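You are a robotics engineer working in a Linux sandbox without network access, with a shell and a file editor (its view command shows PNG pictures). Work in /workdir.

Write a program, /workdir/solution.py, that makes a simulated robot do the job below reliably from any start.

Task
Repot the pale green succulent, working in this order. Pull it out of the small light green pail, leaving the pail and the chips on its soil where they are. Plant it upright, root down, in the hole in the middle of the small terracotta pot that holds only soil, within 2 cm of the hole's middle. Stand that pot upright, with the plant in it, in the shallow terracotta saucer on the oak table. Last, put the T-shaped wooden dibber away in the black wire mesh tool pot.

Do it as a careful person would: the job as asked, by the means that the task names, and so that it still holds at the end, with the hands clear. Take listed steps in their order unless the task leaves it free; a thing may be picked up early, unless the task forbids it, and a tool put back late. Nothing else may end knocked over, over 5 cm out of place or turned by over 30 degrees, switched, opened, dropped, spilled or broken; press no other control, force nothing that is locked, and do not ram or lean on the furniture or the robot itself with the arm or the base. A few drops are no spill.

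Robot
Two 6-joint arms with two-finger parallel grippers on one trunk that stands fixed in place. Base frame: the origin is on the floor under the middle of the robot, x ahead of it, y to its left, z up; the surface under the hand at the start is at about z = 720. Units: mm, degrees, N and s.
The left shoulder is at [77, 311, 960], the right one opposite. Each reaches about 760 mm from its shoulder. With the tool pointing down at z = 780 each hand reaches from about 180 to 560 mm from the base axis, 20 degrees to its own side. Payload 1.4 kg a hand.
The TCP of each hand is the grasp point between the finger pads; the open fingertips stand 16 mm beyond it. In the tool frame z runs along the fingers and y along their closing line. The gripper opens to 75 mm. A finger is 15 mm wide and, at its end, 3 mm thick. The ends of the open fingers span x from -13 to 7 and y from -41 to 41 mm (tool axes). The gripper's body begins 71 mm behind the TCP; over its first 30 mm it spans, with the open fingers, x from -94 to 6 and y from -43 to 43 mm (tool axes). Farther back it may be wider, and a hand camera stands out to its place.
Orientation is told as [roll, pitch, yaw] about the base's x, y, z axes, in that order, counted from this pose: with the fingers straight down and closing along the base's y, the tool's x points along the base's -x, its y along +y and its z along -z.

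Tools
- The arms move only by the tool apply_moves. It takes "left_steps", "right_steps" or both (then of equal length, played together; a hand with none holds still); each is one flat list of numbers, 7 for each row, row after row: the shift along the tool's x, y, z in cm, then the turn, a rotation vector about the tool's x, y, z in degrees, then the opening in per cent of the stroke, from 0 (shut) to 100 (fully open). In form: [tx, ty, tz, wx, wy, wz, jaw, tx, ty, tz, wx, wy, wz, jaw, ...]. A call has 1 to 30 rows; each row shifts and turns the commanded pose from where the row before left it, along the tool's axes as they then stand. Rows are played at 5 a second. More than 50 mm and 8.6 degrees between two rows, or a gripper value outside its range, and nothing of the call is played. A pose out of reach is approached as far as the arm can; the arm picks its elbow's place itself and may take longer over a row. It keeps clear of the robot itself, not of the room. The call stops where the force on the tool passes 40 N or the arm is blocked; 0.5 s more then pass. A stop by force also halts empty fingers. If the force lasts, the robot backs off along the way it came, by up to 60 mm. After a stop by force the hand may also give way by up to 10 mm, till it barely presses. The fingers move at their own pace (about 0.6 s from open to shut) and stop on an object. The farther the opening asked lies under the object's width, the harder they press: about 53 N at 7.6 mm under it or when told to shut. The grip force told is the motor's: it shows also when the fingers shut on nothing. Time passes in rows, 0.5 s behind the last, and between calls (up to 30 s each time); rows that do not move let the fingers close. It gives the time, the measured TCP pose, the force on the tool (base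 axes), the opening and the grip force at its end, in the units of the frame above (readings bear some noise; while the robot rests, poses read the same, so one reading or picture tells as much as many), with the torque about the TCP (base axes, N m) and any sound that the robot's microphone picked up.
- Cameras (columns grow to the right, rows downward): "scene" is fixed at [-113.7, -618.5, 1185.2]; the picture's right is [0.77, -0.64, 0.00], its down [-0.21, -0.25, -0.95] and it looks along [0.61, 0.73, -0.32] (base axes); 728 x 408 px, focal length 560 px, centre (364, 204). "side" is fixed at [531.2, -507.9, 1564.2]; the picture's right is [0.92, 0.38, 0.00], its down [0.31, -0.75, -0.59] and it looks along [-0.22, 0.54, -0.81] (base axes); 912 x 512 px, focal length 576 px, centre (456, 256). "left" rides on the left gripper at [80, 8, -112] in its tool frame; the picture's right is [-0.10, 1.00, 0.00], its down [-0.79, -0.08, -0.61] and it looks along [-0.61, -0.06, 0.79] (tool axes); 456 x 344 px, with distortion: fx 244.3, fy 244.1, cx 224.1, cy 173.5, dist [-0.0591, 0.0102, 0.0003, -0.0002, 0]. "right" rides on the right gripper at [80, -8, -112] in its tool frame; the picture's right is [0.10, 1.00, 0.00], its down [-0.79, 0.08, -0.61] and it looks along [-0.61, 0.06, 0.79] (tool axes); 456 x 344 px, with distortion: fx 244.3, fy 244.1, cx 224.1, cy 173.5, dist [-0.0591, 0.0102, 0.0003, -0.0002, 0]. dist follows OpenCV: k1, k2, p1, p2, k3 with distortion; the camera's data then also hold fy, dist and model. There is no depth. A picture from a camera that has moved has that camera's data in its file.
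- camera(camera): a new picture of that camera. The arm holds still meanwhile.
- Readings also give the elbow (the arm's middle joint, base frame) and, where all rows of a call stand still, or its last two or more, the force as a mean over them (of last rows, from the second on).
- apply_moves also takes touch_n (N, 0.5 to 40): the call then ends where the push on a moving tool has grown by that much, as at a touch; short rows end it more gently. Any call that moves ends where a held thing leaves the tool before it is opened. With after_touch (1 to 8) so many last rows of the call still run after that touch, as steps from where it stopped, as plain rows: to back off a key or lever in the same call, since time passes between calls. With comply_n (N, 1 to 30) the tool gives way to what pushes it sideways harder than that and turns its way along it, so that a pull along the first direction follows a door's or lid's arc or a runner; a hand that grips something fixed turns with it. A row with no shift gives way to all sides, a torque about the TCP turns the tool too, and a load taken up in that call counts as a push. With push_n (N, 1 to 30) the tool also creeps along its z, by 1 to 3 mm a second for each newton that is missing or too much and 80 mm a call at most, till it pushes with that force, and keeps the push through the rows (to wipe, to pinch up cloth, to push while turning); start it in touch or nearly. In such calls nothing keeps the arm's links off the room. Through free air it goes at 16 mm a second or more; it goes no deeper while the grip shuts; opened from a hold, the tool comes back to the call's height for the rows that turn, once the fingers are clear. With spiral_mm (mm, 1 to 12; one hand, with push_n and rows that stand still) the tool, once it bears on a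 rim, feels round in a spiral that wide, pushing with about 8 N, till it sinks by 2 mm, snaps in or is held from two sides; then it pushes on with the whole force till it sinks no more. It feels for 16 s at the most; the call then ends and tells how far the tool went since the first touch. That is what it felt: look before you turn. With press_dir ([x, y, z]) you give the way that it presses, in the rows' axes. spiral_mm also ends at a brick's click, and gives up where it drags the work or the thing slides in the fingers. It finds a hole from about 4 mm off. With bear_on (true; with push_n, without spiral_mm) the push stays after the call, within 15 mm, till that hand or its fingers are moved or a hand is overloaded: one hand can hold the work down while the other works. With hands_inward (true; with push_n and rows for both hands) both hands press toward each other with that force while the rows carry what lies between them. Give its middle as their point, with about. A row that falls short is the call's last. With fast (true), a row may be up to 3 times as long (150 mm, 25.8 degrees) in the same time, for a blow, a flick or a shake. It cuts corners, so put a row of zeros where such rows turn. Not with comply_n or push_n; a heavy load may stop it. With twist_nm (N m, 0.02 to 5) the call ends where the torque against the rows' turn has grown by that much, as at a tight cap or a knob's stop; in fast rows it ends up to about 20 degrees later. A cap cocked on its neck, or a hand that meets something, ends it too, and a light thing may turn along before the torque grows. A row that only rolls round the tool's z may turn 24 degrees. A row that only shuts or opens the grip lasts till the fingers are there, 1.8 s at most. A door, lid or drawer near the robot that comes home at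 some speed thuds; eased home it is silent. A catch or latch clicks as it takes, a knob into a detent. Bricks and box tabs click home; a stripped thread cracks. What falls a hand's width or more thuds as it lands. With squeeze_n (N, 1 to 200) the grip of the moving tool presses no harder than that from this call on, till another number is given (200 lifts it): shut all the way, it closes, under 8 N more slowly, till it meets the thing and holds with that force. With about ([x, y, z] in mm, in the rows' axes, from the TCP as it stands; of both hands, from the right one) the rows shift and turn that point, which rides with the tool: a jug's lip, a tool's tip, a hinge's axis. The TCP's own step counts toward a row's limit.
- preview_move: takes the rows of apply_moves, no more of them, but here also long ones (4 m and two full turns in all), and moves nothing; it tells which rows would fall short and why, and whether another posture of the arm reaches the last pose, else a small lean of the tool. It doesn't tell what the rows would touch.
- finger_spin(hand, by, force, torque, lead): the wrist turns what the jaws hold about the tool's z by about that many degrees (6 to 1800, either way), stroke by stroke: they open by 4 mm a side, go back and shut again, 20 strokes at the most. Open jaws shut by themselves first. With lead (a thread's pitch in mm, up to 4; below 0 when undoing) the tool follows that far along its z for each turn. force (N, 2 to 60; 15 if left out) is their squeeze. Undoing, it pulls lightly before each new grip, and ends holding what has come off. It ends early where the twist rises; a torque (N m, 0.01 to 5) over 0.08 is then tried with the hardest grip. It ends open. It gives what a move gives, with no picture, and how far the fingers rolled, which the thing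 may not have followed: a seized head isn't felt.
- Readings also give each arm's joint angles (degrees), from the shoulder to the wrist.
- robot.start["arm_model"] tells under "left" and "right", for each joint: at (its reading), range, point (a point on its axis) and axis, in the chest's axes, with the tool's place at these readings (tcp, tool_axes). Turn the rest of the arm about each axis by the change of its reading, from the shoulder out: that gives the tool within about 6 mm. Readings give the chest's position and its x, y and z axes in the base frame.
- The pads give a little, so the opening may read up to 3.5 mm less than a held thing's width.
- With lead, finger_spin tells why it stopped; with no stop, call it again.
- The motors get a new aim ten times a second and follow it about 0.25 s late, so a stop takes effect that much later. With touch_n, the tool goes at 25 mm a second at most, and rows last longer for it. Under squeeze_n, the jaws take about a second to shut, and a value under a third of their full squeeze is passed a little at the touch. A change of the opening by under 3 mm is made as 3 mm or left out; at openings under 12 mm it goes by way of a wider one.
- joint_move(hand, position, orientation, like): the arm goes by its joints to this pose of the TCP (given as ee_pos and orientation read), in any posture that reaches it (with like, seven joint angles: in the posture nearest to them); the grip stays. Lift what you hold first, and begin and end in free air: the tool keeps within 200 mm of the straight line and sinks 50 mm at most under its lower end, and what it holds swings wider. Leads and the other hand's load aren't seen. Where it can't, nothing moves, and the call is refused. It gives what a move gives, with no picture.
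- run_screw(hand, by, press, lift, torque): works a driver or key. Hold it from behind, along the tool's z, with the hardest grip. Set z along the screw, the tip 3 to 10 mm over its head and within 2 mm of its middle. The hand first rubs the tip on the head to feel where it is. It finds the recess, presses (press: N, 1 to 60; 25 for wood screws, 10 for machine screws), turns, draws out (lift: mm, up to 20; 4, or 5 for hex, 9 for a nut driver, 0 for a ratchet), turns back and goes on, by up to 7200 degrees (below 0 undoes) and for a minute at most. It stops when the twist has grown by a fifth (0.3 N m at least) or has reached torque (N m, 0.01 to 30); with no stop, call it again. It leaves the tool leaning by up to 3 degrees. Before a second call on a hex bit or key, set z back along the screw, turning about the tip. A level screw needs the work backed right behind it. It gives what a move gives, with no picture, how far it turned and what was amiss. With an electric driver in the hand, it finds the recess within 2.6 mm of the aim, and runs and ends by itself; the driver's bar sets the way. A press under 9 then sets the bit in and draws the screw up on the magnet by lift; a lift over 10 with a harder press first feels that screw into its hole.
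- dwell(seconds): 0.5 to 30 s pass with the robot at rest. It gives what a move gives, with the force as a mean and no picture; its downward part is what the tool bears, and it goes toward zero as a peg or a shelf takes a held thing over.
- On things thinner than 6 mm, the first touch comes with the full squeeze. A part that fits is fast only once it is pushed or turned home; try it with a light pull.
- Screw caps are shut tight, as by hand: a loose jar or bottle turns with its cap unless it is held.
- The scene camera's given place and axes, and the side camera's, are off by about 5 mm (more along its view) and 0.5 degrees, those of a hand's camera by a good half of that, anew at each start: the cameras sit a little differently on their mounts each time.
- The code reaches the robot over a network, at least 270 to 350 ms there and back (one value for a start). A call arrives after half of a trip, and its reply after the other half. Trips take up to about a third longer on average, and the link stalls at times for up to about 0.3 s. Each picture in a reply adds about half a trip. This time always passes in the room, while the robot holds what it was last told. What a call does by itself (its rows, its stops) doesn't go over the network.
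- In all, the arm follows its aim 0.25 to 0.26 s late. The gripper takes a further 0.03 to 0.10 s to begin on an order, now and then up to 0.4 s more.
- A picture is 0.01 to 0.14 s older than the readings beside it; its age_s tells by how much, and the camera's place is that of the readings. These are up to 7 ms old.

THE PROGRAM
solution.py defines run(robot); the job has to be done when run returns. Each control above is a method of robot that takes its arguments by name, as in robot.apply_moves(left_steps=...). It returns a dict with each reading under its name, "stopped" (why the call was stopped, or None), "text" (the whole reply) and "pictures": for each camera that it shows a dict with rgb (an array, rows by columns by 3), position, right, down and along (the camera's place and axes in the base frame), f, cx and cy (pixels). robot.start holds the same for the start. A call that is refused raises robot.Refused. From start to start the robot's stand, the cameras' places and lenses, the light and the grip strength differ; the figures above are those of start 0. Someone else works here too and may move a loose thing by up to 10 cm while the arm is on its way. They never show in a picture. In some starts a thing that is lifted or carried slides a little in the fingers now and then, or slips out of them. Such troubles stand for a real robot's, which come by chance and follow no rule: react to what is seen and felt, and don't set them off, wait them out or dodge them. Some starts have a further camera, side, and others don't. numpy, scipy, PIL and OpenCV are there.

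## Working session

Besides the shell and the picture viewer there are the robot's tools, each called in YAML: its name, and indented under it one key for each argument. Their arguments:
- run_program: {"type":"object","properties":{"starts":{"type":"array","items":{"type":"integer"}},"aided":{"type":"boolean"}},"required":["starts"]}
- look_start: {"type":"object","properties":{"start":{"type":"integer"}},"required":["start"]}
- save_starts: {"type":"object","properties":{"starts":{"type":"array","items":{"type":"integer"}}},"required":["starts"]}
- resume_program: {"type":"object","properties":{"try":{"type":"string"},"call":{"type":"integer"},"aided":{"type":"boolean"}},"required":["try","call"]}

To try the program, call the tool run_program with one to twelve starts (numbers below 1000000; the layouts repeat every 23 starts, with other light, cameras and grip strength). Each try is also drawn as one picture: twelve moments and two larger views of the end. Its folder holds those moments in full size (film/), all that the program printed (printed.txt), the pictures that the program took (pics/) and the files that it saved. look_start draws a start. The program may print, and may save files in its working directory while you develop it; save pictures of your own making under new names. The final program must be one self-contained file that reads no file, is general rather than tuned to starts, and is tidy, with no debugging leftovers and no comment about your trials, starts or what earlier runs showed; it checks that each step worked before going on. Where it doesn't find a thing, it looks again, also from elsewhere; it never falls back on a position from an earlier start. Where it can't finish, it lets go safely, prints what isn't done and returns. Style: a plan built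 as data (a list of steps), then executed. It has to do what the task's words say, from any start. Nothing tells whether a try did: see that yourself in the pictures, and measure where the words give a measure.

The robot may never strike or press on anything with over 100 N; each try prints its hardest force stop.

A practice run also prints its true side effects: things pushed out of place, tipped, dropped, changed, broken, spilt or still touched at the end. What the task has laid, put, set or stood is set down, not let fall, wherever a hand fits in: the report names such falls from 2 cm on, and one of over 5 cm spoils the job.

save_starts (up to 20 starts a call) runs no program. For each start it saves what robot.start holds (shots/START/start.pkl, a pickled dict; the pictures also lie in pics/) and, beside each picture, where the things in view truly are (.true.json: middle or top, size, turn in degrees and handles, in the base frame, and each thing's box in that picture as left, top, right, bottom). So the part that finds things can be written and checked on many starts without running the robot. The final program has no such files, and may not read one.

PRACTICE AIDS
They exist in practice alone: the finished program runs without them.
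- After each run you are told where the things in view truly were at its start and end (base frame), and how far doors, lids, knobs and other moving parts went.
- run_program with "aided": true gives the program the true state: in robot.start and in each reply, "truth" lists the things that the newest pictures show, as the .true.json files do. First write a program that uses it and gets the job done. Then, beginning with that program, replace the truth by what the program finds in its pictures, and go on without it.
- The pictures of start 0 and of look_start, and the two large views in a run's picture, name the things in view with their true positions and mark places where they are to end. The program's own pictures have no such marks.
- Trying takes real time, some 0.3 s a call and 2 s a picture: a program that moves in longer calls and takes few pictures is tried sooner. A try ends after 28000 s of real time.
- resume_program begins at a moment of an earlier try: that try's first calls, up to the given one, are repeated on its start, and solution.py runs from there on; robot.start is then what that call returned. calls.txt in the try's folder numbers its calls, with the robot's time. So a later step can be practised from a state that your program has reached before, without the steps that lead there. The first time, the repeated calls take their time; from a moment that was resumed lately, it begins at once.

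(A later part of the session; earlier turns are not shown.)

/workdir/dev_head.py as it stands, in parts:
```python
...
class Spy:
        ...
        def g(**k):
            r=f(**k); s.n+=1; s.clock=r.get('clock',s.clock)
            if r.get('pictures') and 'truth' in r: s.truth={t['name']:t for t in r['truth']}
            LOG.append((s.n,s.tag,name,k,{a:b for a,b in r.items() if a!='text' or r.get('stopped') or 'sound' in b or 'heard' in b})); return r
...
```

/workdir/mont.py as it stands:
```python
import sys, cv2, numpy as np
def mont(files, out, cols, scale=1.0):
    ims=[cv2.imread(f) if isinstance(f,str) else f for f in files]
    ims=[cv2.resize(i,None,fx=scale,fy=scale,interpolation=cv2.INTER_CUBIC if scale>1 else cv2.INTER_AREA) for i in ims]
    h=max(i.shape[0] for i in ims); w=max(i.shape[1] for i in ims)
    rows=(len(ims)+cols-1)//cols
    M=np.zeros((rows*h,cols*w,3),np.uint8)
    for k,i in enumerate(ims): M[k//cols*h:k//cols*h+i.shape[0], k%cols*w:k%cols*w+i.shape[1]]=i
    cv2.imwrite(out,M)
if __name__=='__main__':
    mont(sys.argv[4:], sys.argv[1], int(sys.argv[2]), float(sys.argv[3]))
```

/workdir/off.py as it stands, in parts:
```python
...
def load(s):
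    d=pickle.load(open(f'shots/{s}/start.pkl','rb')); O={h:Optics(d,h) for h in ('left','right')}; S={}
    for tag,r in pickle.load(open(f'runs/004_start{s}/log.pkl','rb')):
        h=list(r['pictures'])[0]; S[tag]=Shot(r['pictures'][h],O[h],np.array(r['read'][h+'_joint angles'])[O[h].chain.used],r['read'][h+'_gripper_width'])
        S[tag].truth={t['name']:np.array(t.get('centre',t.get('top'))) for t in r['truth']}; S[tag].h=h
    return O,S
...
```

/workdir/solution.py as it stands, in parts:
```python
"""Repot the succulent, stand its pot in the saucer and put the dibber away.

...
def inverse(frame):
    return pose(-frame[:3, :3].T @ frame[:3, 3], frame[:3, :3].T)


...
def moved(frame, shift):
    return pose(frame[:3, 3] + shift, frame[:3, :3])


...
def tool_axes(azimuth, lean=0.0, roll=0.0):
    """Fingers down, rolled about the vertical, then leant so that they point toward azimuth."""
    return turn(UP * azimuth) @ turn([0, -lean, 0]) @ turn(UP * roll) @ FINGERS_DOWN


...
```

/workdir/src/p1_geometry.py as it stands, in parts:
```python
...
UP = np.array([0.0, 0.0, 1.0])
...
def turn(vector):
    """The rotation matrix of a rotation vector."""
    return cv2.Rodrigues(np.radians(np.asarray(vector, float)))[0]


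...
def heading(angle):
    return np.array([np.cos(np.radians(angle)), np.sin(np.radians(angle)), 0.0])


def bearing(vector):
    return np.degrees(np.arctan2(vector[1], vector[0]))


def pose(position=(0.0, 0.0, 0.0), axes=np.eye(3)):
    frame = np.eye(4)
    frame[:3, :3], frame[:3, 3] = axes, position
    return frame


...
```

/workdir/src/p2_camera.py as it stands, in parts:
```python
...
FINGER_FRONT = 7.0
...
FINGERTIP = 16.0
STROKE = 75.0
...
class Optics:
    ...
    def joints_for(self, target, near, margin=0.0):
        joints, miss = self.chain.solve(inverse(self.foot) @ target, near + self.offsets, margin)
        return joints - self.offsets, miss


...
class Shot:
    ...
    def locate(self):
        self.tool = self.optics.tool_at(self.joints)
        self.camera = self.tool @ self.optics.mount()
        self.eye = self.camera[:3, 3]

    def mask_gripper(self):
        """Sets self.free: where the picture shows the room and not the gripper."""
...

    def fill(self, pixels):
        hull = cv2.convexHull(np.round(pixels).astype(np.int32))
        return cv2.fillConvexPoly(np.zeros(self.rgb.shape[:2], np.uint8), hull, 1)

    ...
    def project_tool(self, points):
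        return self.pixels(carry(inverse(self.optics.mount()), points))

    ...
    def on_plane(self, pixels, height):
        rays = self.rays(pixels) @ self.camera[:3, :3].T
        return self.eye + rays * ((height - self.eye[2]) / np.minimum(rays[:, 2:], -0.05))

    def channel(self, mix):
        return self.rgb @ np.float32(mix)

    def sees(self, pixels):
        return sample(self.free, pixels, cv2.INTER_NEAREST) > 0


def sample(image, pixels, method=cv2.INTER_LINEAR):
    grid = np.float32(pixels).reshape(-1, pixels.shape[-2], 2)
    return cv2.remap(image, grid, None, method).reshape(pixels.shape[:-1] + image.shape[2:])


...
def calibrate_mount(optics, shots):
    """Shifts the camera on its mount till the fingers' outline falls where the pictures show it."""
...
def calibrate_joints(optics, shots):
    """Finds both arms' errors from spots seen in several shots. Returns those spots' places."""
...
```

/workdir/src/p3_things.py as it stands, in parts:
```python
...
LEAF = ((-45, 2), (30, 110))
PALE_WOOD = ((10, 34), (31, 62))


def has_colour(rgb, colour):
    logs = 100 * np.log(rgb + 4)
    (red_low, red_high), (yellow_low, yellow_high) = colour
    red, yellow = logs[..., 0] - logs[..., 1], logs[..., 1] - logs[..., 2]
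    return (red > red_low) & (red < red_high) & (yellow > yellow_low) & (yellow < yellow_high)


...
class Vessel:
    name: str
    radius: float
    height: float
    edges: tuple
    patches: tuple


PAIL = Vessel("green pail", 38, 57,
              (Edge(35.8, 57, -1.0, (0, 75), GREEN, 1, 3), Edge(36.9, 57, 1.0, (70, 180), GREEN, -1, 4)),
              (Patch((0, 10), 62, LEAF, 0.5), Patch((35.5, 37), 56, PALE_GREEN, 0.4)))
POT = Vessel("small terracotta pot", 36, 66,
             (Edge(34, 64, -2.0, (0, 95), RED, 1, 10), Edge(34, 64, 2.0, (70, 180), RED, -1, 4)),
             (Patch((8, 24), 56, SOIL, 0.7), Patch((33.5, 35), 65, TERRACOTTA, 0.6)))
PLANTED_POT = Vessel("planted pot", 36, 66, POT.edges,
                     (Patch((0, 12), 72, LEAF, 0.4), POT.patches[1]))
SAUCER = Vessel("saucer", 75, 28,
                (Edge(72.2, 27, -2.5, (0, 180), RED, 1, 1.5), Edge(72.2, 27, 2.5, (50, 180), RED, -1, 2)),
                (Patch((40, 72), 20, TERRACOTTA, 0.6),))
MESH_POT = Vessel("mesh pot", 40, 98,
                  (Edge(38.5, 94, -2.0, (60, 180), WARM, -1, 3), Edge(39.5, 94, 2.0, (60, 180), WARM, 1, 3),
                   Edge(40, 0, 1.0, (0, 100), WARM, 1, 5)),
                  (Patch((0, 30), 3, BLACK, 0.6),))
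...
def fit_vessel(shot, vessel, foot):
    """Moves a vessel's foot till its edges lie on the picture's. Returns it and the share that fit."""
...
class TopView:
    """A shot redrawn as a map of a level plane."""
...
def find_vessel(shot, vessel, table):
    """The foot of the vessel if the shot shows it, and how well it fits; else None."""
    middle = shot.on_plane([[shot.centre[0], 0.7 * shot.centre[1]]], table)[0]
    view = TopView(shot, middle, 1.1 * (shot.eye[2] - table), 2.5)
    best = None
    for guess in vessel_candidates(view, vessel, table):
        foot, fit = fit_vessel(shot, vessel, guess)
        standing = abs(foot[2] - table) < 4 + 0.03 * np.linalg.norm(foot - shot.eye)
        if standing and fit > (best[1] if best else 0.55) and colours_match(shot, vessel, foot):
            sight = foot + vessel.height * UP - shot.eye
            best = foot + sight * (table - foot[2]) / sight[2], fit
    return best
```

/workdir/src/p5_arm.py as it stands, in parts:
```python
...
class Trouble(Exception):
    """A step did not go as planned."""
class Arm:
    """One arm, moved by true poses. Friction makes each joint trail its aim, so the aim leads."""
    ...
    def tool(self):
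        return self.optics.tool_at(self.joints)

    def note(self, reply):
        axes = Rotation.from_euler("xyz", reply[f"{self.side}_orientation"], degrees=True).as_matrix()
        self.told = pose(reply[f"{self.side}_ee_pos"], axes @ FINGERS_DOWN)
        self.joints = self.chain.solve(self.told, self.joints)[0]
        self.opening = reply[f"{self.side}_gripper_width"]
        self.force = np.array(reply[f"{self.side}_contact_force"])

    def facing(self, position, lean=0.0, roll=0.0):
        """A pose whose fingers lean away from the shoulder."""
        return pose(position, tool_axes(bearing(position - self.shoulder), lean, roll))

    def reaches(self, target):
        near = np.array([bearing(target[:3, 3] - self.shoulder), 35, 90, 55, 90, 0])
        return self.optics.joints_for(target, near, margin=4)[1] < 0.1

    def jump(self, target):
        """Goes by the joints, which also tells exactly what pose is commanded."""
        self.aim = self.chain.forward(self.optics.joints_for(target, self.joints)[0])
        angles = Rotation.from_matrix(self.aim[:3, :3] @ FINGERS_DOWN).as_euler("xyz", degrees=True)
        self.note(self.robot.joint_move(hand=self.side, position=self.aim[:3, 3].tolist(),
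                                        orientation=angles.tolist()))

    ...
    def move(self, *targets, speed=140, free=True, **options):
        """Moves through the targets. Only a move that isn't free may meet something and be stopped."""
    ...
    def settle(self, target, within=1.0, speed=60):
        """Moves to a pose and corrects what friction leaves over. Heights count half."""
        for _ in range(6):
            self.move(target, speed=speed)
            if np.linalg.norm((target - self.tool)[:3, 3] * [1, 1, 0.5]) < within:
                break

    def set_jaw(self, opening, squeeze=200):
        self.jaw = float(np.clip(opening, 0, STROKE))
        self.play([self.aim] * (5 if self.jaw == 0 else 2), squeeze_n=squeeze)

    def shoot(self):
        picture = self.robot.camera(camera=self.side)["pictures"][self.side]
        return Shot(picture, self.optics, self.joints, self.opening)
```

View /workdir/tmp/m1.png

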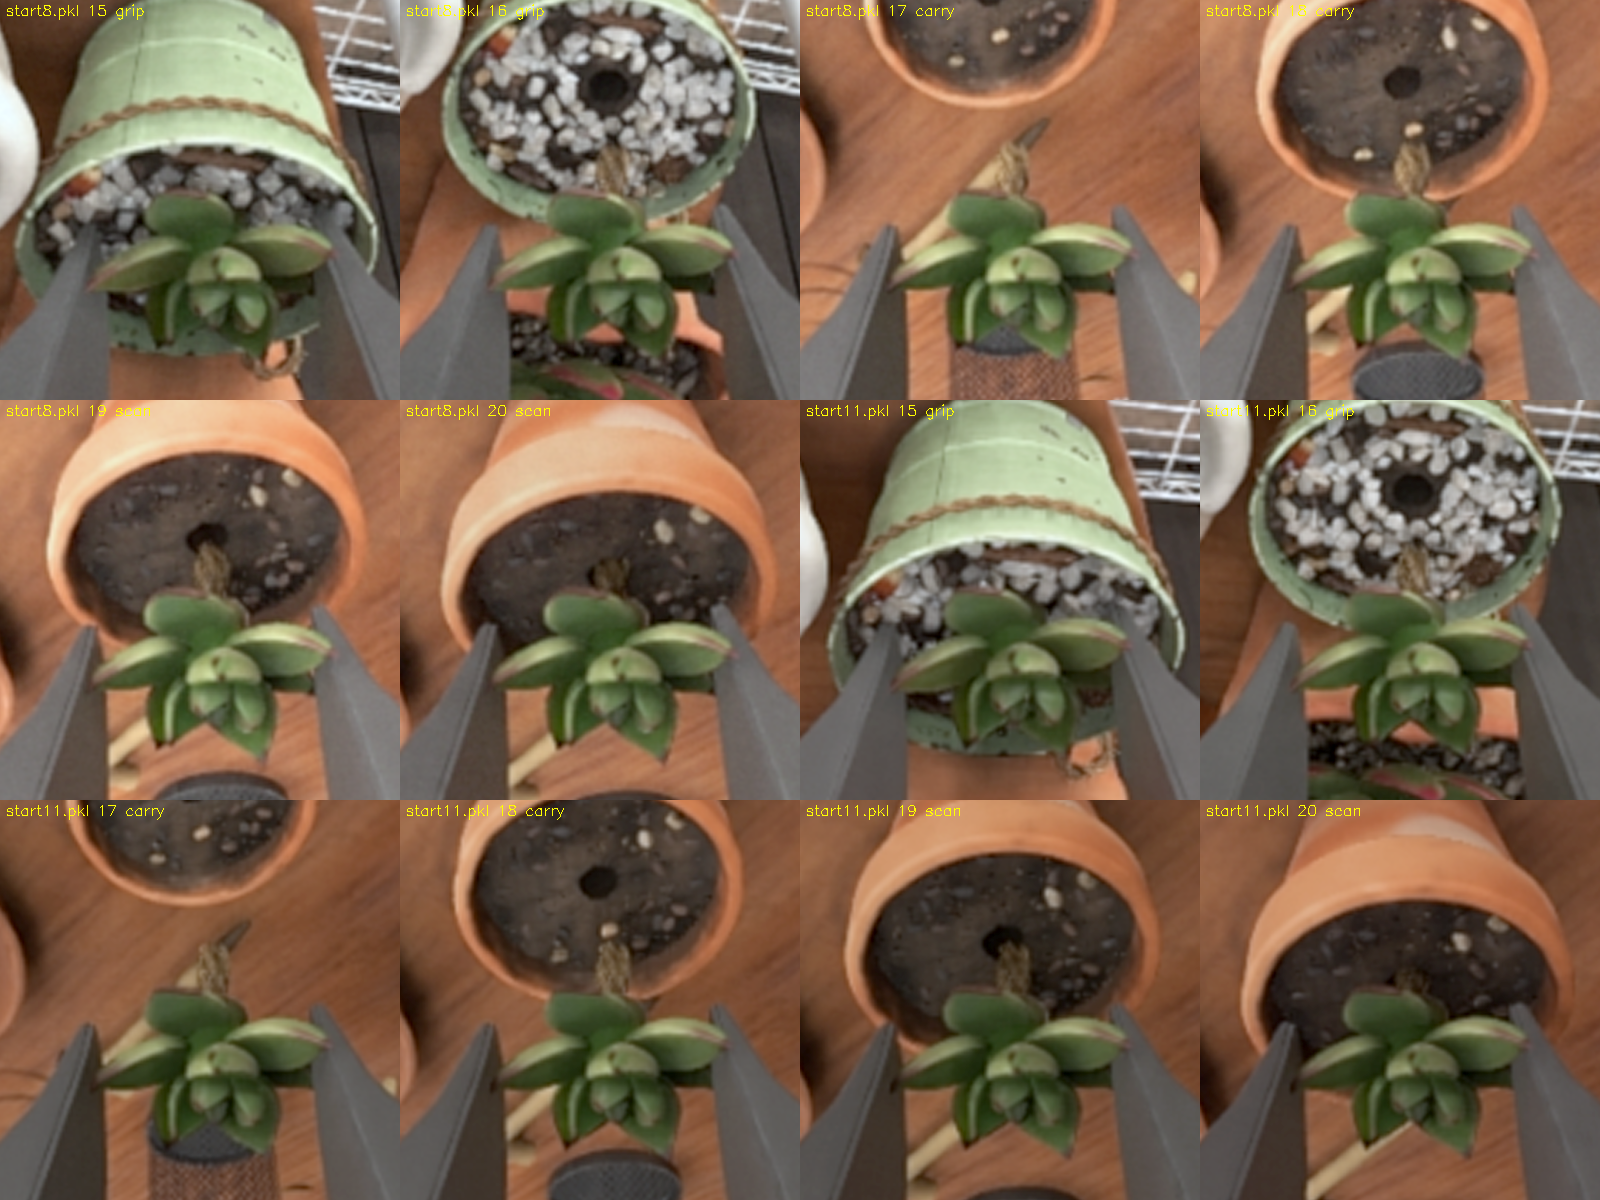

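```bash
cd /workdir
cat > src/p4_shapes.py <<'E'
# The dibber, counted from the middle of its handle along the shaft.
HANDLE_LENGTH, HANDLE_RADIUS, PALE_SHAFT, DIBBER_LENGTH = 45.0, 7.0, 101.0, 130.0


def blobs(view, height, colour, where=True):
    """The areas of a colour on a level plane as arrays of points, the largest first."""
    pixels = view.pixels(height)
    rgb = sample(view.shot.rgb, pixels, cv2.INTER_CUBIC).clip(0, 255)
    mask = has_colour(rgb, colour) & (rgb[..., 1] > 25) & view.shot.sees(pixels) & where
    mask = ndimage.binary_fill_holes(ndimage.binary_opening(mask, iterations=2))
    labels = ndimage.label(mask)[0]
    return [view.xy[labels == 1 + k] for k in np.argsort(-np.bincount(labels.ravel())[1:])[:8]]


def find_dibber(shot, table):
    """The pose of the lying dibber, with x from the handle's middle to the tip; else None."""
    view = TopView(shot, shot.aim_point(table), shot.eye[2] - table, 1.0)
    for points in blobs(view, table + HANDLE_RADIUS, PALE_WOOD):
        if not 1000 < len(points) < 2400:
            continue
        middle = points.mean(0)
        way = np.linalg.svd(points - middle, full_matrices=False)[2][0]
        way *= np.sign((((points - middle) @ way) ** 3).sum())
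        along, across = (points - middle) @ way, (points - middle) @ [-way[1], way[0]]
        handle = along < along.min() + 2 * HANDLE_RADIUS
        arms = np.abs(across) > 10
        if (abs(np.ptp(along) - PALE_SHAFT - HANDLE_RADIUS) < 14 and abs(np.ptp(across[handle]) - HANDLE_LENGTH) < 9
                and handle[arms].mean() > 0.75):
            place = middle + way * along[arms].mean()
            return pose([*place, table + HANDLE_RADIUS], turn(UP * bearing(way)))
    return None


def find_leaves(shot, foot):
    """The rosette's area, seen on the level of its outer leaves, in a vessel standing at foot."""
    view = TopView(shot, foot, 36, 0.4)
    on_soil = shot.eye[:2] + (view.xy - shot.eye[:2]) * (1 + 12 / (shot.eye[2] - foot[2] - LEAF_HEIGHT))
    inside = np.maximum(*(np.linalg.norm(xy - foot[:2], axis=-1) for xy in (view.xy, on_soil))) < 34
    found = blobs(view, foot[2] + LEAF_HEIGHT, ROSETTE, inside)
    return found[0] if found and len(found[0]) * view.cell ** 2 > 600 else None


def leaf_grip(leaves, azimuth):
    """For a hand facing azimuth: how far a pad can rock on the leaves' tips, and the grip's middle."""
    middle = leaves.mean(0)
    ahead, across = ((leaves - middle) @ heading(azimuth + extra)[:2] for extra in (0, 90))
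    rock, reach = [], []
    for side in (across, -across):
        back, centre, front = (side[np.abs(ahead - strip) < 3.3].max() for strip in (-6.6, 0, 6.6))
        reach.append(max(back, centre, front))
        rock.append(reach[-1] - min(back, front))
    return min(rock), middle + heading(azimuth + 90)[:2] * (reach[0] - reach[1]) / 2


E
python - <<'E'
import re
p='/workdir/src/p3_things.py'; s=open(p).read()
s=s.replace("""PALE_WOOD = ((10, 34), (31, 62))
""","""ROSETTE = ((-45, 8), (28, 120))
PALE_WOOD = ((5, 36), (28, 70))
LEAF_HEIGHT = 63.0
""")
s=s.replace("""    middle = shot.on_plane([[shot.centre[0], 0.7 * shot.centre[1]]], table)[0]
    view = TopView(shot, middle, 1.1""","""    view = TopView(shot, shot.aim_point(table), 1.1""")
open(p,'w').write(s)
p='/workdir/src/p2_camera.py'; s=open(p).read()
s=s.replace("""    def channel(self, mix):""","""    def aim_point(self, height):
        \"\"\"The middle of what the shot shows of a level plane.\"\"\"
        return self.on_plane([self.centre * [1, 0.7]], height)[0]

    def channel(self, mix):""")
open(p,'w').write(s)
E
cat > t12.py <<'E'
from off import *
ALL=pickle.load(open('tmp/cal.pkl','rb'))
for s,(O,S,P) in ALL.items():
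    table=np.median(P[np.abs(P[:,2]-720)<6,2]); r=[]
    for k,x in S.items():
        t=time.time(); d=find_dibber(x,table)
        if d is not None:
            tr=S['s3'].truth['wooden dibber']; r.append('%s(%.0f,%.0f,%.0f)'%(k,*(d[:2,3]-tr[:2]),bearing(d[:3,0])))
    print(s,' '.join(r),'%.2f'%(time.time()-t))
V=[(ALL[s][1]['pail4'],np.median(ALL[s][2][np.abs(ALL[s][2][:,2]-720)<6,2]),'d%d'%s) for s in ALL]
R=[pickle.load(open(f'tmp/{s}.pkl','rb')) for s in ('010_start5','010_start8','010_start11','011_start5','011_start8')]
V+=[(list(S.values())[k],t,'h%d'%k) for O,S,t in R for k in (12,13)]
A=np.arange(-5,46,3); print(' '*33,A)
for x,table,name in V:
    pail=find_vessel(x,PAIL,table)[0]; lv=find_leaves(x,pail); G=[leaf_grip(lv,a) for a in A]
    print('%4s'%name,lv.mean(0)-pail[:2],int(len(lv)*.16),leaf_grip(lv,20)[1]-pail[:2],np.round([g[0] for g in G]).astype(int))
E
python t12.py
```

```text
0 s1(-6,-63,92) s2(-5,-61,92) s3(-5,-64,92) s4(-4,-61,92) s6(-6,-64,91) pot1(-4,-62,92) pot2(-9,-60,87) dib1(-4,-63,91) dib2(-1,-64,91) l2(-5,-62,92) 0.04
1 start(-4,-63,92) s1(-3,-64,91) s3(-3,-64,90) s4(-3,-63,91) s6(-6,-64,90) pot1(-1,-62,93) dib1(-2,-63,91) dib2(0,-63,91) l2(-5,-61,91) l3(-3,-64,91) lpot1(-3,-64,91) 0.04
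2 start(-5,-66,92) s1(-5,-64,91) s3(-5,-64,91) s4(-4,-64,91) s6(-5,-65,90) pot1(-4,-65,92) pot2(-4,-62,92) dib1(-4,-66,91) dib2(-3,-65,90) l2(-5,-66,91) l3(-5,-66,91) lpot1(-4,-66,91) 0.04
3 s1(-5,-64,92) s3(-5,-64,91) s4(-5,-62,91) s6(-6,-65,91) dib1(-4,-64,90) dib2(-1,-64,91) l2(-4,-65,92) lpot1(-3,-66,93) 0.04
4 start(-6,-63,91) s1(-3,-65,92) s3(-3,-64,91) s4(-3,-62,91) s6(-4,-63,91) pot1(1,-60,96) dib1(-2,-64,91) dib2(-0,-64,90) l2(-5,-63,91) l3(-4,-65,91) lpot1(-3,-65,91) 0.04
5 start(-6,-64,92) s1(-5,-63,91) s2(-1,-61,95) s3(-5,-64,91) s4(-5,-62,91) s6(-6,-64,91) pot1(-4,-62,92) pot2(-7,-60,89) dib1(-5,-64,90) dib2(-3,-64,91) l2(-4,-64,91) l3(-5,-64,91) lpot1(-4,-64,92) 0.04
8 s1(-4,-65,91) s3(-5,-65,90) s4(-4,-63,91) s6(-5,-65,91) pot1(1,-63,96) dib1(-3,-65,90) dib2(-2,-65,91) l2(-5,-64,91) l3(-4,-65,91) lpot1(-3,-65,92) 0.04
10 start(-7,-64,91) s1(-5,-65,92) s3(-6,-65,91) s4(-5,-64,91) s6(-6,-66,91) pot1(-4,-64,92) dib1(-5,-65,91) dib2(-1,-65,90) l2(-5,-63,92) l3(-6,-64,91) lpot1(-5,-64,92) 0.04
                                  [-5 -2  1  4  7 10 13 16 19 22 25 28 31 34 37 40 43]
  d0 [ -4.5  -0.3] 1259 [ -3.8  -2.3] [3 2 3 3 3 3 2 2 1 0 1 2 2 2 2 1 3]
  d1 [ -4.7  -0.2] 1281 [ -3.8  -2.7] [3 3 4 4 4 3 3 2 1 0 1 2 2 2 2 0 3]
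  d2 [ -4.5   0.0] 1277 [ -3.5  -2.6] [3 3 4 4 4 3 2 1 1 0 1 2 3 3 3 0 3]
  d3 [ -4.7  -0.3] 1261 [ -4.0  -2.3] [3 3 3 4 4 3 3 2 1 1 0 1 2 2 2 0 3]
  d4 [ -4.7   0.1] 1275 [ -3.7  -2.6] [3 3 3 4 4 4 3 2 1 0 0 1 2 2 3 1 3]
  d5 [ -4.8  -0.3] 1270 [ -3.9  -2.5] [3 3 4 4 4 4 3 2 1 0 1 2 3 3 2 0 2]
  d8 [ -4.7  -0.2] 1289 [ -3.9  -2.4] [3 3 3 4 4 3 3 2 1 0 1 2 2 2 3 1 2]
 d10 [ -4.3  -0.7] 1256 [ -3.6  -2.7] [3 3 4 4 4 5 4 3 2 1 0 1 2 3 2 1 3]
 h12 [ -4.2  -0.1] 1247 [ -3.6  -1.8] [5 3 3 3 3 2 2 2 1 0 1 1 2 2 2 0 2]
 h13 [ -4.0   0.3] 1293 [ -3.3  -1.6] [4 3 3 3 3 2 2 1 0 0 1 1 2 2 1 1 0]
 h12 [ -4.2  -0.2] 1291 [ -3.6  -1.9] [4 4 3 4 4 3 2 2 1 0 0 1 2 2 1 1 3]
 h13 [ -4.3   0.8] 1337 [ -3.9  -0.3] [4 5 3 2 1 0 0 1 2 2 3 4 3 3 2 0 1]
 h12 [ -4.4  -0.2] 1288 [ -3.7  -2.1] [4 3 3 3 3 3 2 2 1 0 0 1 2 2 2 0 2]
 h13 [ -4.0   0.4] 1281 [ -3.5  -1.1] [4 4 3 2 2 1 0 0 1 1 2 2 3 2 2 1 1]
 h12 [ -4.2   0.6] 1276 [ -3.9  -0.2] [5 3 3 3 2 2 1 0 1 2 2 3 4 3 1 1 2]
 h13 [ -4.3   0.8] 1290 [ -3.9  -0.3] [3 3 2 2 1 0 0 1 2 2 3 3 4 3 2 1 0]
 h12 [ -4.0   0.5] 1326 [ -3.7  -0.3] [4 3 4 3 2 2 1 0 1 2 3 4 4 3 1 1 3]
 h13 [ -3.4   0.5] 1379 [ -3.1  -0.3] [3 2 3 2 2 1 0 0 1 2 3 3 3 3 3 1 1]
```

```bash
cd /workdir; python - <<'E'
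p='/workdir/src/p5_arm.py'; s=open(p).read()
s=s.replace('''    def reaches(self, target):
        near = np.array([bearing(target[:3, 3] - self.shoulder), 35, 90, 55, 90, 0])
        return self.optics.joints_for(target, near, margin=4)[1] < 0.1
''','''    def outward(self, position):
        return heading(bearing(position - self.shoulder))

    def reaches(self, target):
        near = np.array([bearing(target[:3, 3] - self.shoulder), 35, 90, 55, 90, 0])
        return self.optics.joints_for(target, near, margin=3)[1] < 0.1

    def within_reach(self, target):
        """The pose, drawn toward the shoulder as far as it has to be."""
        nearer = (moved(target, -back * self.outward(target[:3, 3])) for back in range(0, 200, 10))
        return next(filter(self.reaches, nearer), target)
''')
s=s.replace('''    def set_jaw(self''','''    def shift(self, shift, **options):
        return self.move(moved(self.tool, shift), **options)

    def set_jaw(self''')
open(p,'w').write(s)
p='/workdir/src/p3_things.py'; s=open(p).read()
s=s.replace('''    patches: tuple

''','''    patches: tuple

    def find(self, shot, table):
        found = find_vessel(shot, self, table)
        return found and pose(found[0])

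''')
open(p,'w').write(s)
p='/workdir/src/p2_camera.py'; s=open(p).read()
s=s.replace('''    def fill(self, pixels):''','''    def mask_held(self, points):
        self.free[self.fill(self.project_tool(points)) > 0] = 0

    def fill(self, pixels):''')
open(p,'w').write(s)
p='/workdir/src/p4_shapes.py'; s=open(p).read()
a=s.index('def find_dibber'); b=s.index('def find_leaves')
body=s[a:b].rstrip().replace('def find_dibber(shot, table):','def find(self, shot, table):')
s=s[:a]+'class Dibber:\n    name = "dibber"\n\n'+'\n'.join(('    '+l if l else l) for l in body.split('\n'))+'\n\n\nDIBBER = Dibber()\n\n\n'+s[b:]
open(p,'w').write(s)
E
cat > src/p6_job.py <<'E'
# ------------------------------------------------------------------------------ the job

# Places to look from: position of the tool, lean, roll and opening.
LOOKOUTS = {
    "right": [((330, -200, 1000), 10, 0, 0), ((330, -60, 1000), 15, 0, 0), ((400, -200, 980), 0, 0, 0),
              ((400, -100, 960), 0, -40, 75), ((400, -130, 960), 20, 40, 75), ((390, -150, 940), -10, -60, 75)],
    "left": [((330, 330, 1000), 10, 0, 0), ((340, 150, 1000), 10, 0, 0), ((340, 0, 1000), 10, 0, 0),
             ((380, 0, 930), 0, 30, 75), ((360, 40, 940), 15, -10, 75), ((420, 170, 950), 10, -45, 75)]}
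PARKING = {"right": (280, -330, 1000), "left": (280, 330, 1000)}

# Heights over the table.
CRUISE = 190.0
ROOT_IN_PAIL, ROOT_IN_POT, POT_SOIL, SAUCER_FLOOR = 28.0, 29.0, 56.0, 11.0
UNDER_LEAVES = 57.0

LEAN = 15.0
PLANT_SQUEEZE = 10.0
ARM_RANGE = 700.0


class Job:
    """The arms, what is known of the table, and the steps of the work."""

    def __init__(self, robot):
        self.left, self.right = Arm(robot, "left"), Arm(robot, "right")
        self.table = None
        self.places = {}
        self.held = None  # the pose of the carried thing in the tool's frame

    # Looking and travelling

    def survey(self):
        """Calibrates both arms, and finds the table's height and the things on it."""
        shots = []
        for arm in (self.right, self.left):
            for index, (position, lean, roll, arm.jaw) in enumerate(LOOKOUTS[arm.side]):
                view = arm.facing(np.array(position, float), lean, roll)
                if index == 0:
                    arm.jump(view)
                    arm.set_jaw(arm.jaw)
                else:
                    arm.move(view)
                shots.append(arm.shoot())
            calibrate_mount(arm.optics, [shot for shot in shots if shot.optics is arm.optics])
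            if arm is self.right:
                arm.move(arm.facing(np.array(PARKING[arm.side], float)))
        for shot in shots:
            shot.locate()
            shot.mask_gripper()
        heights = calibrate_joints([self.right.optics, self.left.optics], shots)[:, 2]
        heights = heights[(heights > 500) & (heights < 900)]
        alike = np.abs(heights - heights[:, None]) < 5
        self.table = np.median(heights[alike[alike.sum(1).argmax()]])
        for thing, arm in ((PAIL, self.left), (POT, self.left), (SAUCER, self.right),
                           (MESH_POT, self.right), (DIBBER, self.right)):
            sightings = (self.spot(shot, thing) for shot in reversed(shots) if shot.optics is arm.optics)
            self.places[thing] = next((place for place in sightings if place is not None), None)

    def spot(self, shot, thing):
        place = thing.find(shot, self.table)
        return place if place is not None and np.linalg.norm(place[:2, 3]) < ARM_RANGE else None

    def travel(self, arm, target, **options):
        """Goes to a pose, over the tops of all things unless it is close by."""
        ends = [arm.tool, target] if np.linalg.norm((target - arm.tool)[:2, 3]) > 20 else []
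        high = [moved(end, max(self.table + CRUISE - end[2, 3], 0) * UP) for end in ends]
        arm.move(*map(arm.within_reach, high), target, **options)

    def search(self, arm, thing):
        """Looks for a thing around where it last was, then from all lookouts."""
        spots = [np.array(position, float) for position, *_ in LOOKOUTS[arm.side]]
        if self.places.get(thing) is not None:
            last = self.places[thing][:3, 3]
            ahead = arm.outward(last)
            spots[:0] = [last + (CRUISE + 20) * UP - back * ahead + side * np.cross(UP, ahead)
                         for back, side in ((50, 0), (150, 0), (70, 90), (70, -90))]
        for position in spots:
            self.travel(arm, arm.within_reach(arm.facing(position, 10)))
            place = self.spot(arm.shoot(), thing)
            if place is not None:
                return place
        raise Trouble(f"the {thing.name} is nowhere to be seen")

    def home_in(self, arm, thing, hover):
        """Takes the hand to hover(place) till the thing is seen to be at that place.

        Returns the place as measured from there, and the shot."""
        for _ in range(5):
            if self.places.get(thing) is None:
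                self.places[thing] = self.search(arm, thing)
            expected = self.places[thing]
            self.travel(arm, hover(expected))
            shot = arm.shoot()
            place = self.spot(shot, thing)
            self.places[thing] = place = self.search(arm, thing) if place is None else place
            if np.linalg.norm((hover(place) - arm.tool)[:2, 3]) < 10:
                return place, shot
        raise Trouble(f"the {thing.name} doesn't stay where it is")

    def holding(self, place):
        """The tool's pose that has the carried thing at a pose."""
        return place @ inverse(self.held)

    def park(self, arm):
        self.travel(arm, arm.facing(np.array(PARKING[arm.side], float)))

    # The succulent

    def pull_plant(self):
        arm = self.left
        pail, shot = self.home_in(arm, PAIL, lambda place: arm.within_reach(
            arm.facing(place[:3, 3] + 140 * UP - 10 * arm.outward(place[:3, 3]), 5, 30)))
        leaves = find_leaves(shot, pail[:3, 3])
        if leaves is None:
            raise Trouble("the succulent isn't to be seen in the pail")
        preferred = bearing(pail[:3, 3] - arm.shoulder) + 33
        azimuth = min(preferred + np.arange(-20, 21, 2),
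                      key=lambda angle: leaf_grip(leaves, angle)[0] + 0.1 * abs(angle - preferred))
        stem = pose(np.r_[leaf_grip(leaves, azimuth)[1] - pail[:2, 3], 0], turn(UP * azimuth))

        def grasp(place):
            tips = pose([-5, 0, UNDER_LEAVES], tool_axes(0, LEAN))
            return place @ stem @ tips @ pose([-FINGER_FRONT, 0, -FINGERTIP])

        arm.jaw = 55
        pail, shot = self.home_in(arm, PAIL, lambda place: moved(grasp(place), 24 * UP))
        pail = pose(fit_vessel(shot, PAIL, pail[:3, 3])[0] - 1.2 * UP)
        arm.settle(moved(grasp(pail), 16 * UP), 1.2, speed=30)
        arm.move(grasp(pail), speed=15)
        arm.set_jaw(0, PLANT_SQUEEZE)
        self.held = inverse(arm.tool) @ moved(pail @ stem, ROOT_IN_PAIL * UP)
        self.expect_grip(arm, 38, 50, "succulent")
        arm.shift(40 * UP, speed=20)
        self.expect_grip(arm, 38, 50, "succulent")

    def expect_grip(self, arm, least, most, name):
        if not least < arm.opening < most:
            raise Trouble(f"the {name} isn't held right in the {arm.side} hand")

    def plant(self):
        arm = self.left

        def root_at(place, height):
            return self.holding(place @ pose(height * UP, turn(UP * bearing(place[:3, 3] - arm.shoulder))))

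        pot, _ = self.home_in(arm, POT, lambda place: root_at(place, POT_SOIL + 29))
        self.expect_grip(arm, 38, 50, "succulent")
        for aside in [np.zeros(3)] + [3.5 * heading(angle) for angle in range(0, 360, 60)]:
            hole = moved(pot, aside)
            arm.move(root_at(hole, POT_SOIL + 12), speed=40)
            arm.settle(root_at(hole, POT_SOIL + 6), 0.8, speed=25)
            arm.move(root_at(hole, POT_SOIL - 7), speed=12)
            if (arm.tool @ self.held)[2, 3] < self.table + POT_SOIL - 3:
                break
            arm.shift(10 * UP, speed=25)
        else:
            raise Trouble("the root doesn't find the hole")
        arm.move(root_at(hole, ROOT_IN_POT + 2), speed=15)
        arm.set_jaw(arm.opening + 7)
        arm.shift(12 * UP, speed=15)
        arm.set_jaw(STROKE)
        arm.shift(40 * UP, speed=60)
        self.places[PLANTED_POT] = pot
        arm.shoot()
        self.park(arm)

    # The pot

    def take_pot(self):
        arm = self.right

        def grasp(place, back=0.0, up=0.0):
            foot = place[:3, 3]
            return arm.facing(foot + (60 + up) * UP - back * arm.outward(foot), LEAN) @ pose([3, 0, 0])

        arm.jaw = STROKE
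        self.home_in(arm, PLANTED_POT, lambda place: grasp(place, 32, 45))
        pot, _ = self.home_in(arm, PLANTED_POT, lambda place: grasp(place, 32))
        arm.settle(grasp(pot, 24), 0.8, speed=30)
        arm.move(grasp(pot), speed=20)
        arm.shoot()
        arm.set_jaw(0)
        self.held = inverse(arm.tool) @ pot @ pose(axes=turn(UP * bearing(pot[:3, 3] - arm.shoulder)))
        self.expect_grip(arm, 64, 74, "pot")
        arm.shift((SAUCER.height + 16) * UP, speed=50)
        self.expect_grip(arm, 64, 74, "pot")
        arm.shoot()

    def stand_pot(self):
        arm = self.right

        def foot_at(place, height):
            return self.holding(place @ pose(height * UP, turn(UP * bearing(place[:3, 3] - arm.shoulder))))

        saucer = self.places[SAUCER]
        arm.move(foot_at(saucer, SAUCER.height + 16), speed=90)
        self.spot(arm.shoot(), SAUCER)
        arm.move(foot_at(saucer, SAUCER_FLOOR + 6), speed=40)
        arm.move(foot_at(saucer, SAUCER_FLOOR - 4), speed=12)
        arm.shoot()
        arm.set_jaw(STROKE)
        arm.shift(12 * UP - 32 * arm.outward(saucer[:3, 3]), speed=30)
        arm.shift(50 * UP, speed=80)
        arm.shoot()

    # The dibber

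    def take_dibber(self):
        arm = self.right

        def grasp(place):
            return place @ pose(axes=tool_axes(180, -20)) @ pose([0, 0, -12])

        arm.jaw = 65
        dibber, _ = self.home_in(arm, DIBBER, lambda place: moved(grasp(place), 60 * UP))
        arm.settle(moved(grasp(dibber), 20 * UP), 1.5)
        arm.shoot()
        arm.move(grasp(dibber), speed=25)
        arm.shoot()
        arm.set_jaw(0)
        self.held = inverse(arm.tool) @ dibber @ pose([DIBBER_LENGTH, 0, 0])
        self.expect_grip(arm, 38, 50, "dibber")
        arm.shift(40 * UP, speed=60)
        self.expect_grip(arm, 38, 50, "dibber")
        arm.shoot()

    def stow_dibber(self):
        arm = self.right

        def tip_at(place, height):
            foot = place[:3, 3]
            axes = turn(UP * bearing(foot - arm.shoulder)) @ turn([0, 22, 0]) @ turn([0, -90, 0]) @ turn(UP * 180)
            return self.holding(pose(foot + height * UP - 20 * arm.outward(foot), axes))

        mesh, _ = self.home_in(arm, MESH_POT, lambda place: arm.within_reach(arm.facing(place[:3, 3] + 170 * UP, LEAN)))
        arm.shift(60 * UP - 30 * arm.outward(mesh[:3, 3]))
        arm.move(tip_at(mesh, MESH_POT.height + 25))
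        arm.shoot()
        arm.move(tip_at(mesh, 50), speed=60)
        arm.shoot()
        arm.move(tip_at(mesh, 7), speed=40)
        arm.shoot()
        arm.set_jaw(STROKE)
        arm.move(arm.tool @ pose([0, 0, -50]), speed=80)
        arm.shoot()
        self.travel(arm, arm.within_reach(arm.facing(mesh[:3, 3] + 200 * UP, LEAN)))
        arm.shoot()
        self.park(arm)


PLAN = [
    ("look over the table", Job.survey),
    ("pull the succulent out of the pail", Job.pull_plant),
    ("plant it in the small pot", Job.plant),
    ("take the pot", Job.take_pot),
    ("stand it in the saucer", Job.stand_pot),
    ("take the dibber", Job.take_dibber),
    ("put it into the mesh pot", Job.stow_dibber),
]


def run(robot):
    job = Job(robot)
    for index, (_, step) in enumerate(PLAN):
        try:
            step(job)
        except (Trouble, robot.Refused) as trouble:
            print(f"Stopped: {trouble}. Not done: " + "; ".join(text for text, _ in PLAN[index:]))
            return
E
cat > dev_tail.py <<'E'


# ---- dev logging (not part of the final program)
import pickle, traceback, inspect
np.set_printoptions(precision=1,suppress=True,linewidth=200)
LOG=[]; _f=open('dev.txt','w')
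def say(*a): print(*a,file=_f,flush=True)
SHORT={'pale green succulent':'plant','small terracotta pot':'pot','plant saucer':'sau','wooden dibber':'dib','wire mesh tool pot':'mesh','green pail':'pail'}
class Spy:
    def __init__(s,r): s.r=r; s.start=r.start; s.Refused=r.Refused; s.n=0; s.seen={}; s.job=None
    def __getattr__(s,name):
        f=getattr(s.r,name)
        def g(**k):
            r=f(**k); s.n+=1
            st=[x for x in inspect.stack(0) if 'self' in x.frame.f_locals and isinstance(x.frame.f_locals['self'],Job)]
            tag=':'.join(x.function for x in st[::-1]); 
            if st: s.job=st[0].frame.f_locals['self']
            ch=[]
            for t in (r.get('truth') or []) if r.get('pictures') else []:
                if t['name'] in SHORT:
                    v=(*[int(round(c)) for c in t['centre']],t['tilt'],t['yaw'])
                    if s.seen.get(t['name'])!=v: s.seen[t['name']]=v; ch.append(SHORT[t['name']]+str(v).replace(' ',''))
            h=k.get('camera') or k.get('hand') or ('left' if 'left_steps' in k else 'right')
            line='%d %s %s %s'%(s.n,tag,name[:5],h[0])
            if 'clock' in r and h+'_ee_pos' in r and s.job:
                a=getattr(s.job,h); a.note(r)
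                line+=' t%.0f %s w%.1f f%s'%(r['clock'],a.tool[:3,3],a.opening,np.round(a.force).astype(int))
            if r.get('stopped'): line+=' STOP '+r['stopped']
            if r.get('sound'): line+=' SOUND '+str(r['sound'])
            say(line,*ch)
            LOG.append((s.n,tag,name,k,{a:b for a,b in r.items() if a!='text' or r.get('stopped') or 'sound' in b or 'heard' in b})); return r
        return g
_spot=Job.spot
def _s(self,shot,thing):
    p=_spot(self,shot,thing); say('   spot',thing.name,None if p is None else p[:3,3]); return p
Job.spot=_s
_ti=Trouble.__init__
def _t(self,*a): _ti(self,*a); say('   TROUBLE',*a)
Trouble.__init__=_t
_run=run
def run(robot):
    robot=Spy(robot)
    try: _run(robot)
    finally: pickle.dump((LOG,robot.start),open('log.pkl','wb'))
E
cat > mk.sh <<'E'
#!/bin/sh
cd /workdir; if [ "$1" = final ]; then cat src/p*.py > solution.py; else cat src/p*.py dev_tail.py $1 > solution.py; fi; python -c "import ast;ast.parse(open('solution.py').read())"
E
chmod +x mk.sh; ./mk.sh
cat > t13.py <<'E'
from off import *
d=pickle.load(open('shots/0/start.pkl','rb'))
class R: start=d
j=Job(R); arm=j.right
for h,m in (((480,-190),(570,-200)),((430,-240),(520,-250)),((430,-190),(520,-200))):
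    dib=pose([*h,727],turn(UP*90)); G=dib@pose(axes=tool_axes(180,-20))@pose([0,0,-12]); j.held=inverse(G)@dib@pose([130,0,0])
    near=np.array([10,35,90,55,90,-60.])
    print(G[:3,2],arm.reaches(G),arm.optics.joints_for(G,near),arm.optics.joints_for(moved(G,180*UP),near))
    foot=np.array([*m,720.])
    axes = turn(UP * (bearing(foot - arm.shoulder)+180)) @ turn([0, 68, 0])
    for hh in (123,7):
        T=j.holding(pose(foot+hh*UP-20*arm.outward(foot),axes)); print('  ',axes[:,0].round(2),T[:3,3],T[:3,2],T[:3,0],arm.optics.joints_for(T,near))
E
python t13.py
```

```text
[  0.0   0.3  -0.9] True (array([  1.1,  52.7,  92.3,  34.6,  70.0,  91.1]), np.float64(0.003798815813376509)) (array([  1.1,  34.9,  78.7,  66.0,  70.0,  91.1]), np.float64(0.005383067255407319))
   [ -0.4  -0.1  -0.9] [589.4 -196.2 971.6] [  0.7   0.1  -0.7] [ -0.7  -0.1  -0.7] (array([ 11.1,  27.0,  83.6,  21.4,  90.0,   0.0]), np.float64(0.0021962100388507938))
   [ -0.4  -0.1  -0.9] [589.4 -196.2 855.6] [  0.7   0.1  -0.7] [ -0.7  -0.1  -0.7] (array([ 11.1,  35.2,  98.7,  -1.9,  90.0,   0.0]), np.float64(0.006668428486194912))
[  0.0   0.3  -0.9] True (array([ -6.5,  45.9, 106.8,  29.7,  70.1,  83.1]), np.float64(0.0002756744225131322)) (array([ -6.5,  25.1,  93.8,  63.5,  70.1,  83.1]), np.float64(0.00043758403815134556))
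   [ -0.4  -0.0  -0.9] [539.7 -247.9 971.6] [  0.7   0.1  -0.7] [ -0.7  -0.1  -0.7] (array([  6.2,  14.5, 100.8,  16.7,  90.0,   0.0]), np.float64(0.001134354636401418))
   [ -0.4  -0.0  -0.9] [539.7 -247.9 855.6] [  0.7   0.1  -0.7] [ -0.7  -0.1  -0.7] (array([  6.2,  24.8, 115.6,  -8.4,  90.0,   0.0]), np.float64(0.006873790908961091))
[  0.0   0.3  -0.9] True (array([  1.2,  45.1, 108.6,  25.9,  70.0,  91.3]), np.float64(0.0036785019101844797)) (array([  1.2,  23.8,  95.6,  60.1,  70.0,  91.3]), np.float64(0.0055833825459757494))
   [ -0.4  -0.1  -0.9] [539.3 -195.8 971.6] [  0.7   0.2  -0.7] [ -0.7  -0.1  -0.7] (array([ 12.3,  16.2,  98.6,  17.2,  90.0,   0.0]), np.float64(0.0013853129859512602))
   [ -0.4  -0.1  -0.9] [539.3 -195.8 855.6] [  0.7   0.2  -0.7] [ -0.7  -0.1  -0.7] (array([ 12.3,  26.3, 113.3,  -7.6,  90.0,   0.0]), np.float64(0.00012727520140120473))
```

```bash
cd /workdir; python - <<'E'
p='/workdir/src/p6_job.py'; s=open(p).read()
s=s.replace("turn(UP * bearing(foot - arm.shoulder)) @ turn([0, 22, 0]) @ turn([0, -90, 0]) @ turn(UP * 180)","turn(UP * bearing(arm.shoulder - foot)) @ turn([0, 68, 0])")
open(p,'w').write(s)
E
./mk.sh
```

```text
(no output)
```

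run_program:
  starts: [5]
  aided: true

```text
start 5: the program ran to its end; ended at 185 s after 111 calls; force stops 0; side effects: dibber is still touched; picture: runs/012_start5/film.png
truly, at the start (base frame, mm): green pail middle [500.0, 200.0, 752.0], turned -90.0 degrees; pale green succulent middle [497.0, 200.0, 773.0], turned -90.0 degrees; planting hole in the small terracotta pot top [350.0, 0.0, 749.0], turned -90.0 degrees; small terracotta pot middle [350.0, 0.0, 753.0], turned -90.0 degrees; plant saucer middle [290.0, -160.0, 734.0], turned -90.0 degrees; wooden dibber middle [430.0, -127.0, 726.0], turned -90.0 degrees; wire mesh tool pot middle [520.0, -200.0, 769.0], turned -90.0 degrees; white planted pot middle [477.0, 108.0, 784.0], turned -90.0 degrees; round terracotta planter middle [573.0, 17.0, 795.0], turned -90.0 degrees; lime succulent middle [639.0, 618.0, 893.0], turned -90.0 degrees; coir tuft middle [515.0, 224.0, 771.0], turned 173.0 degrees; black glazed pot middle [640.0, 620.0, 866.0], turned -90.0 degrees; dry leaf middle [589.0, -110.0, 722.0], turned -54.0 degrees; leaf brush middle [445.0, -360.0, 725.0], turned -87.0 degrees
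truly, at the end (base frame, mm): green pail middle [500.0, 200.0, 752.0], turned -90.0 degrees; pale green succulent middle [284.0, -164.0, 788.0], turned -169.0 degrees; planting hole in the small terracotta pot top [284.0, -160.0, 757.0], turned -104.0 degrees; small terracotta pot middle [284.0, -160.0, 761.0], turned -104.0 degrees; plant saucer middle [290.0, -160.0, 734.0], turned -90.0 degrees; wooden dibber middle [422.0, -219.0, 883.0], turned 14.0 degrees; wire mesh tool pot middle [526.0, -198.0, 769.0], turned -90.0 degrees; dry leaf middle [589.0, -110.0, 722.0], turned -54.0 degrees; dry leaf middle [631.0, -231.0, 722.0], turned 56.0 degrees; leaf brush middle [445.0, -360.0, 725.0], turned -87.0 degrees; blue-grey succulent middle [701.0, -158.0, 781.0], turned -90.0 degrees; bare-root green succulent middle [497.0, -399.0, 727.0], turned -85.0 degrees; round terracotta planter middle [573.0, 17.0, 795.0], turned -90.0 degrees; blue glazed pot middle [700.0, -160.0, 753.0], turned -90.0 degrees; bare-root red-tipped succulent middle [591.0, -418.0, 729.0], turned 59.0 degrees; water beaker middle [705.0, -335.0, 767.0], turned 60.0 degrees
Stopped: the mesh pot doesn't stay where it is. Not done: put it into the mesh pot
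```

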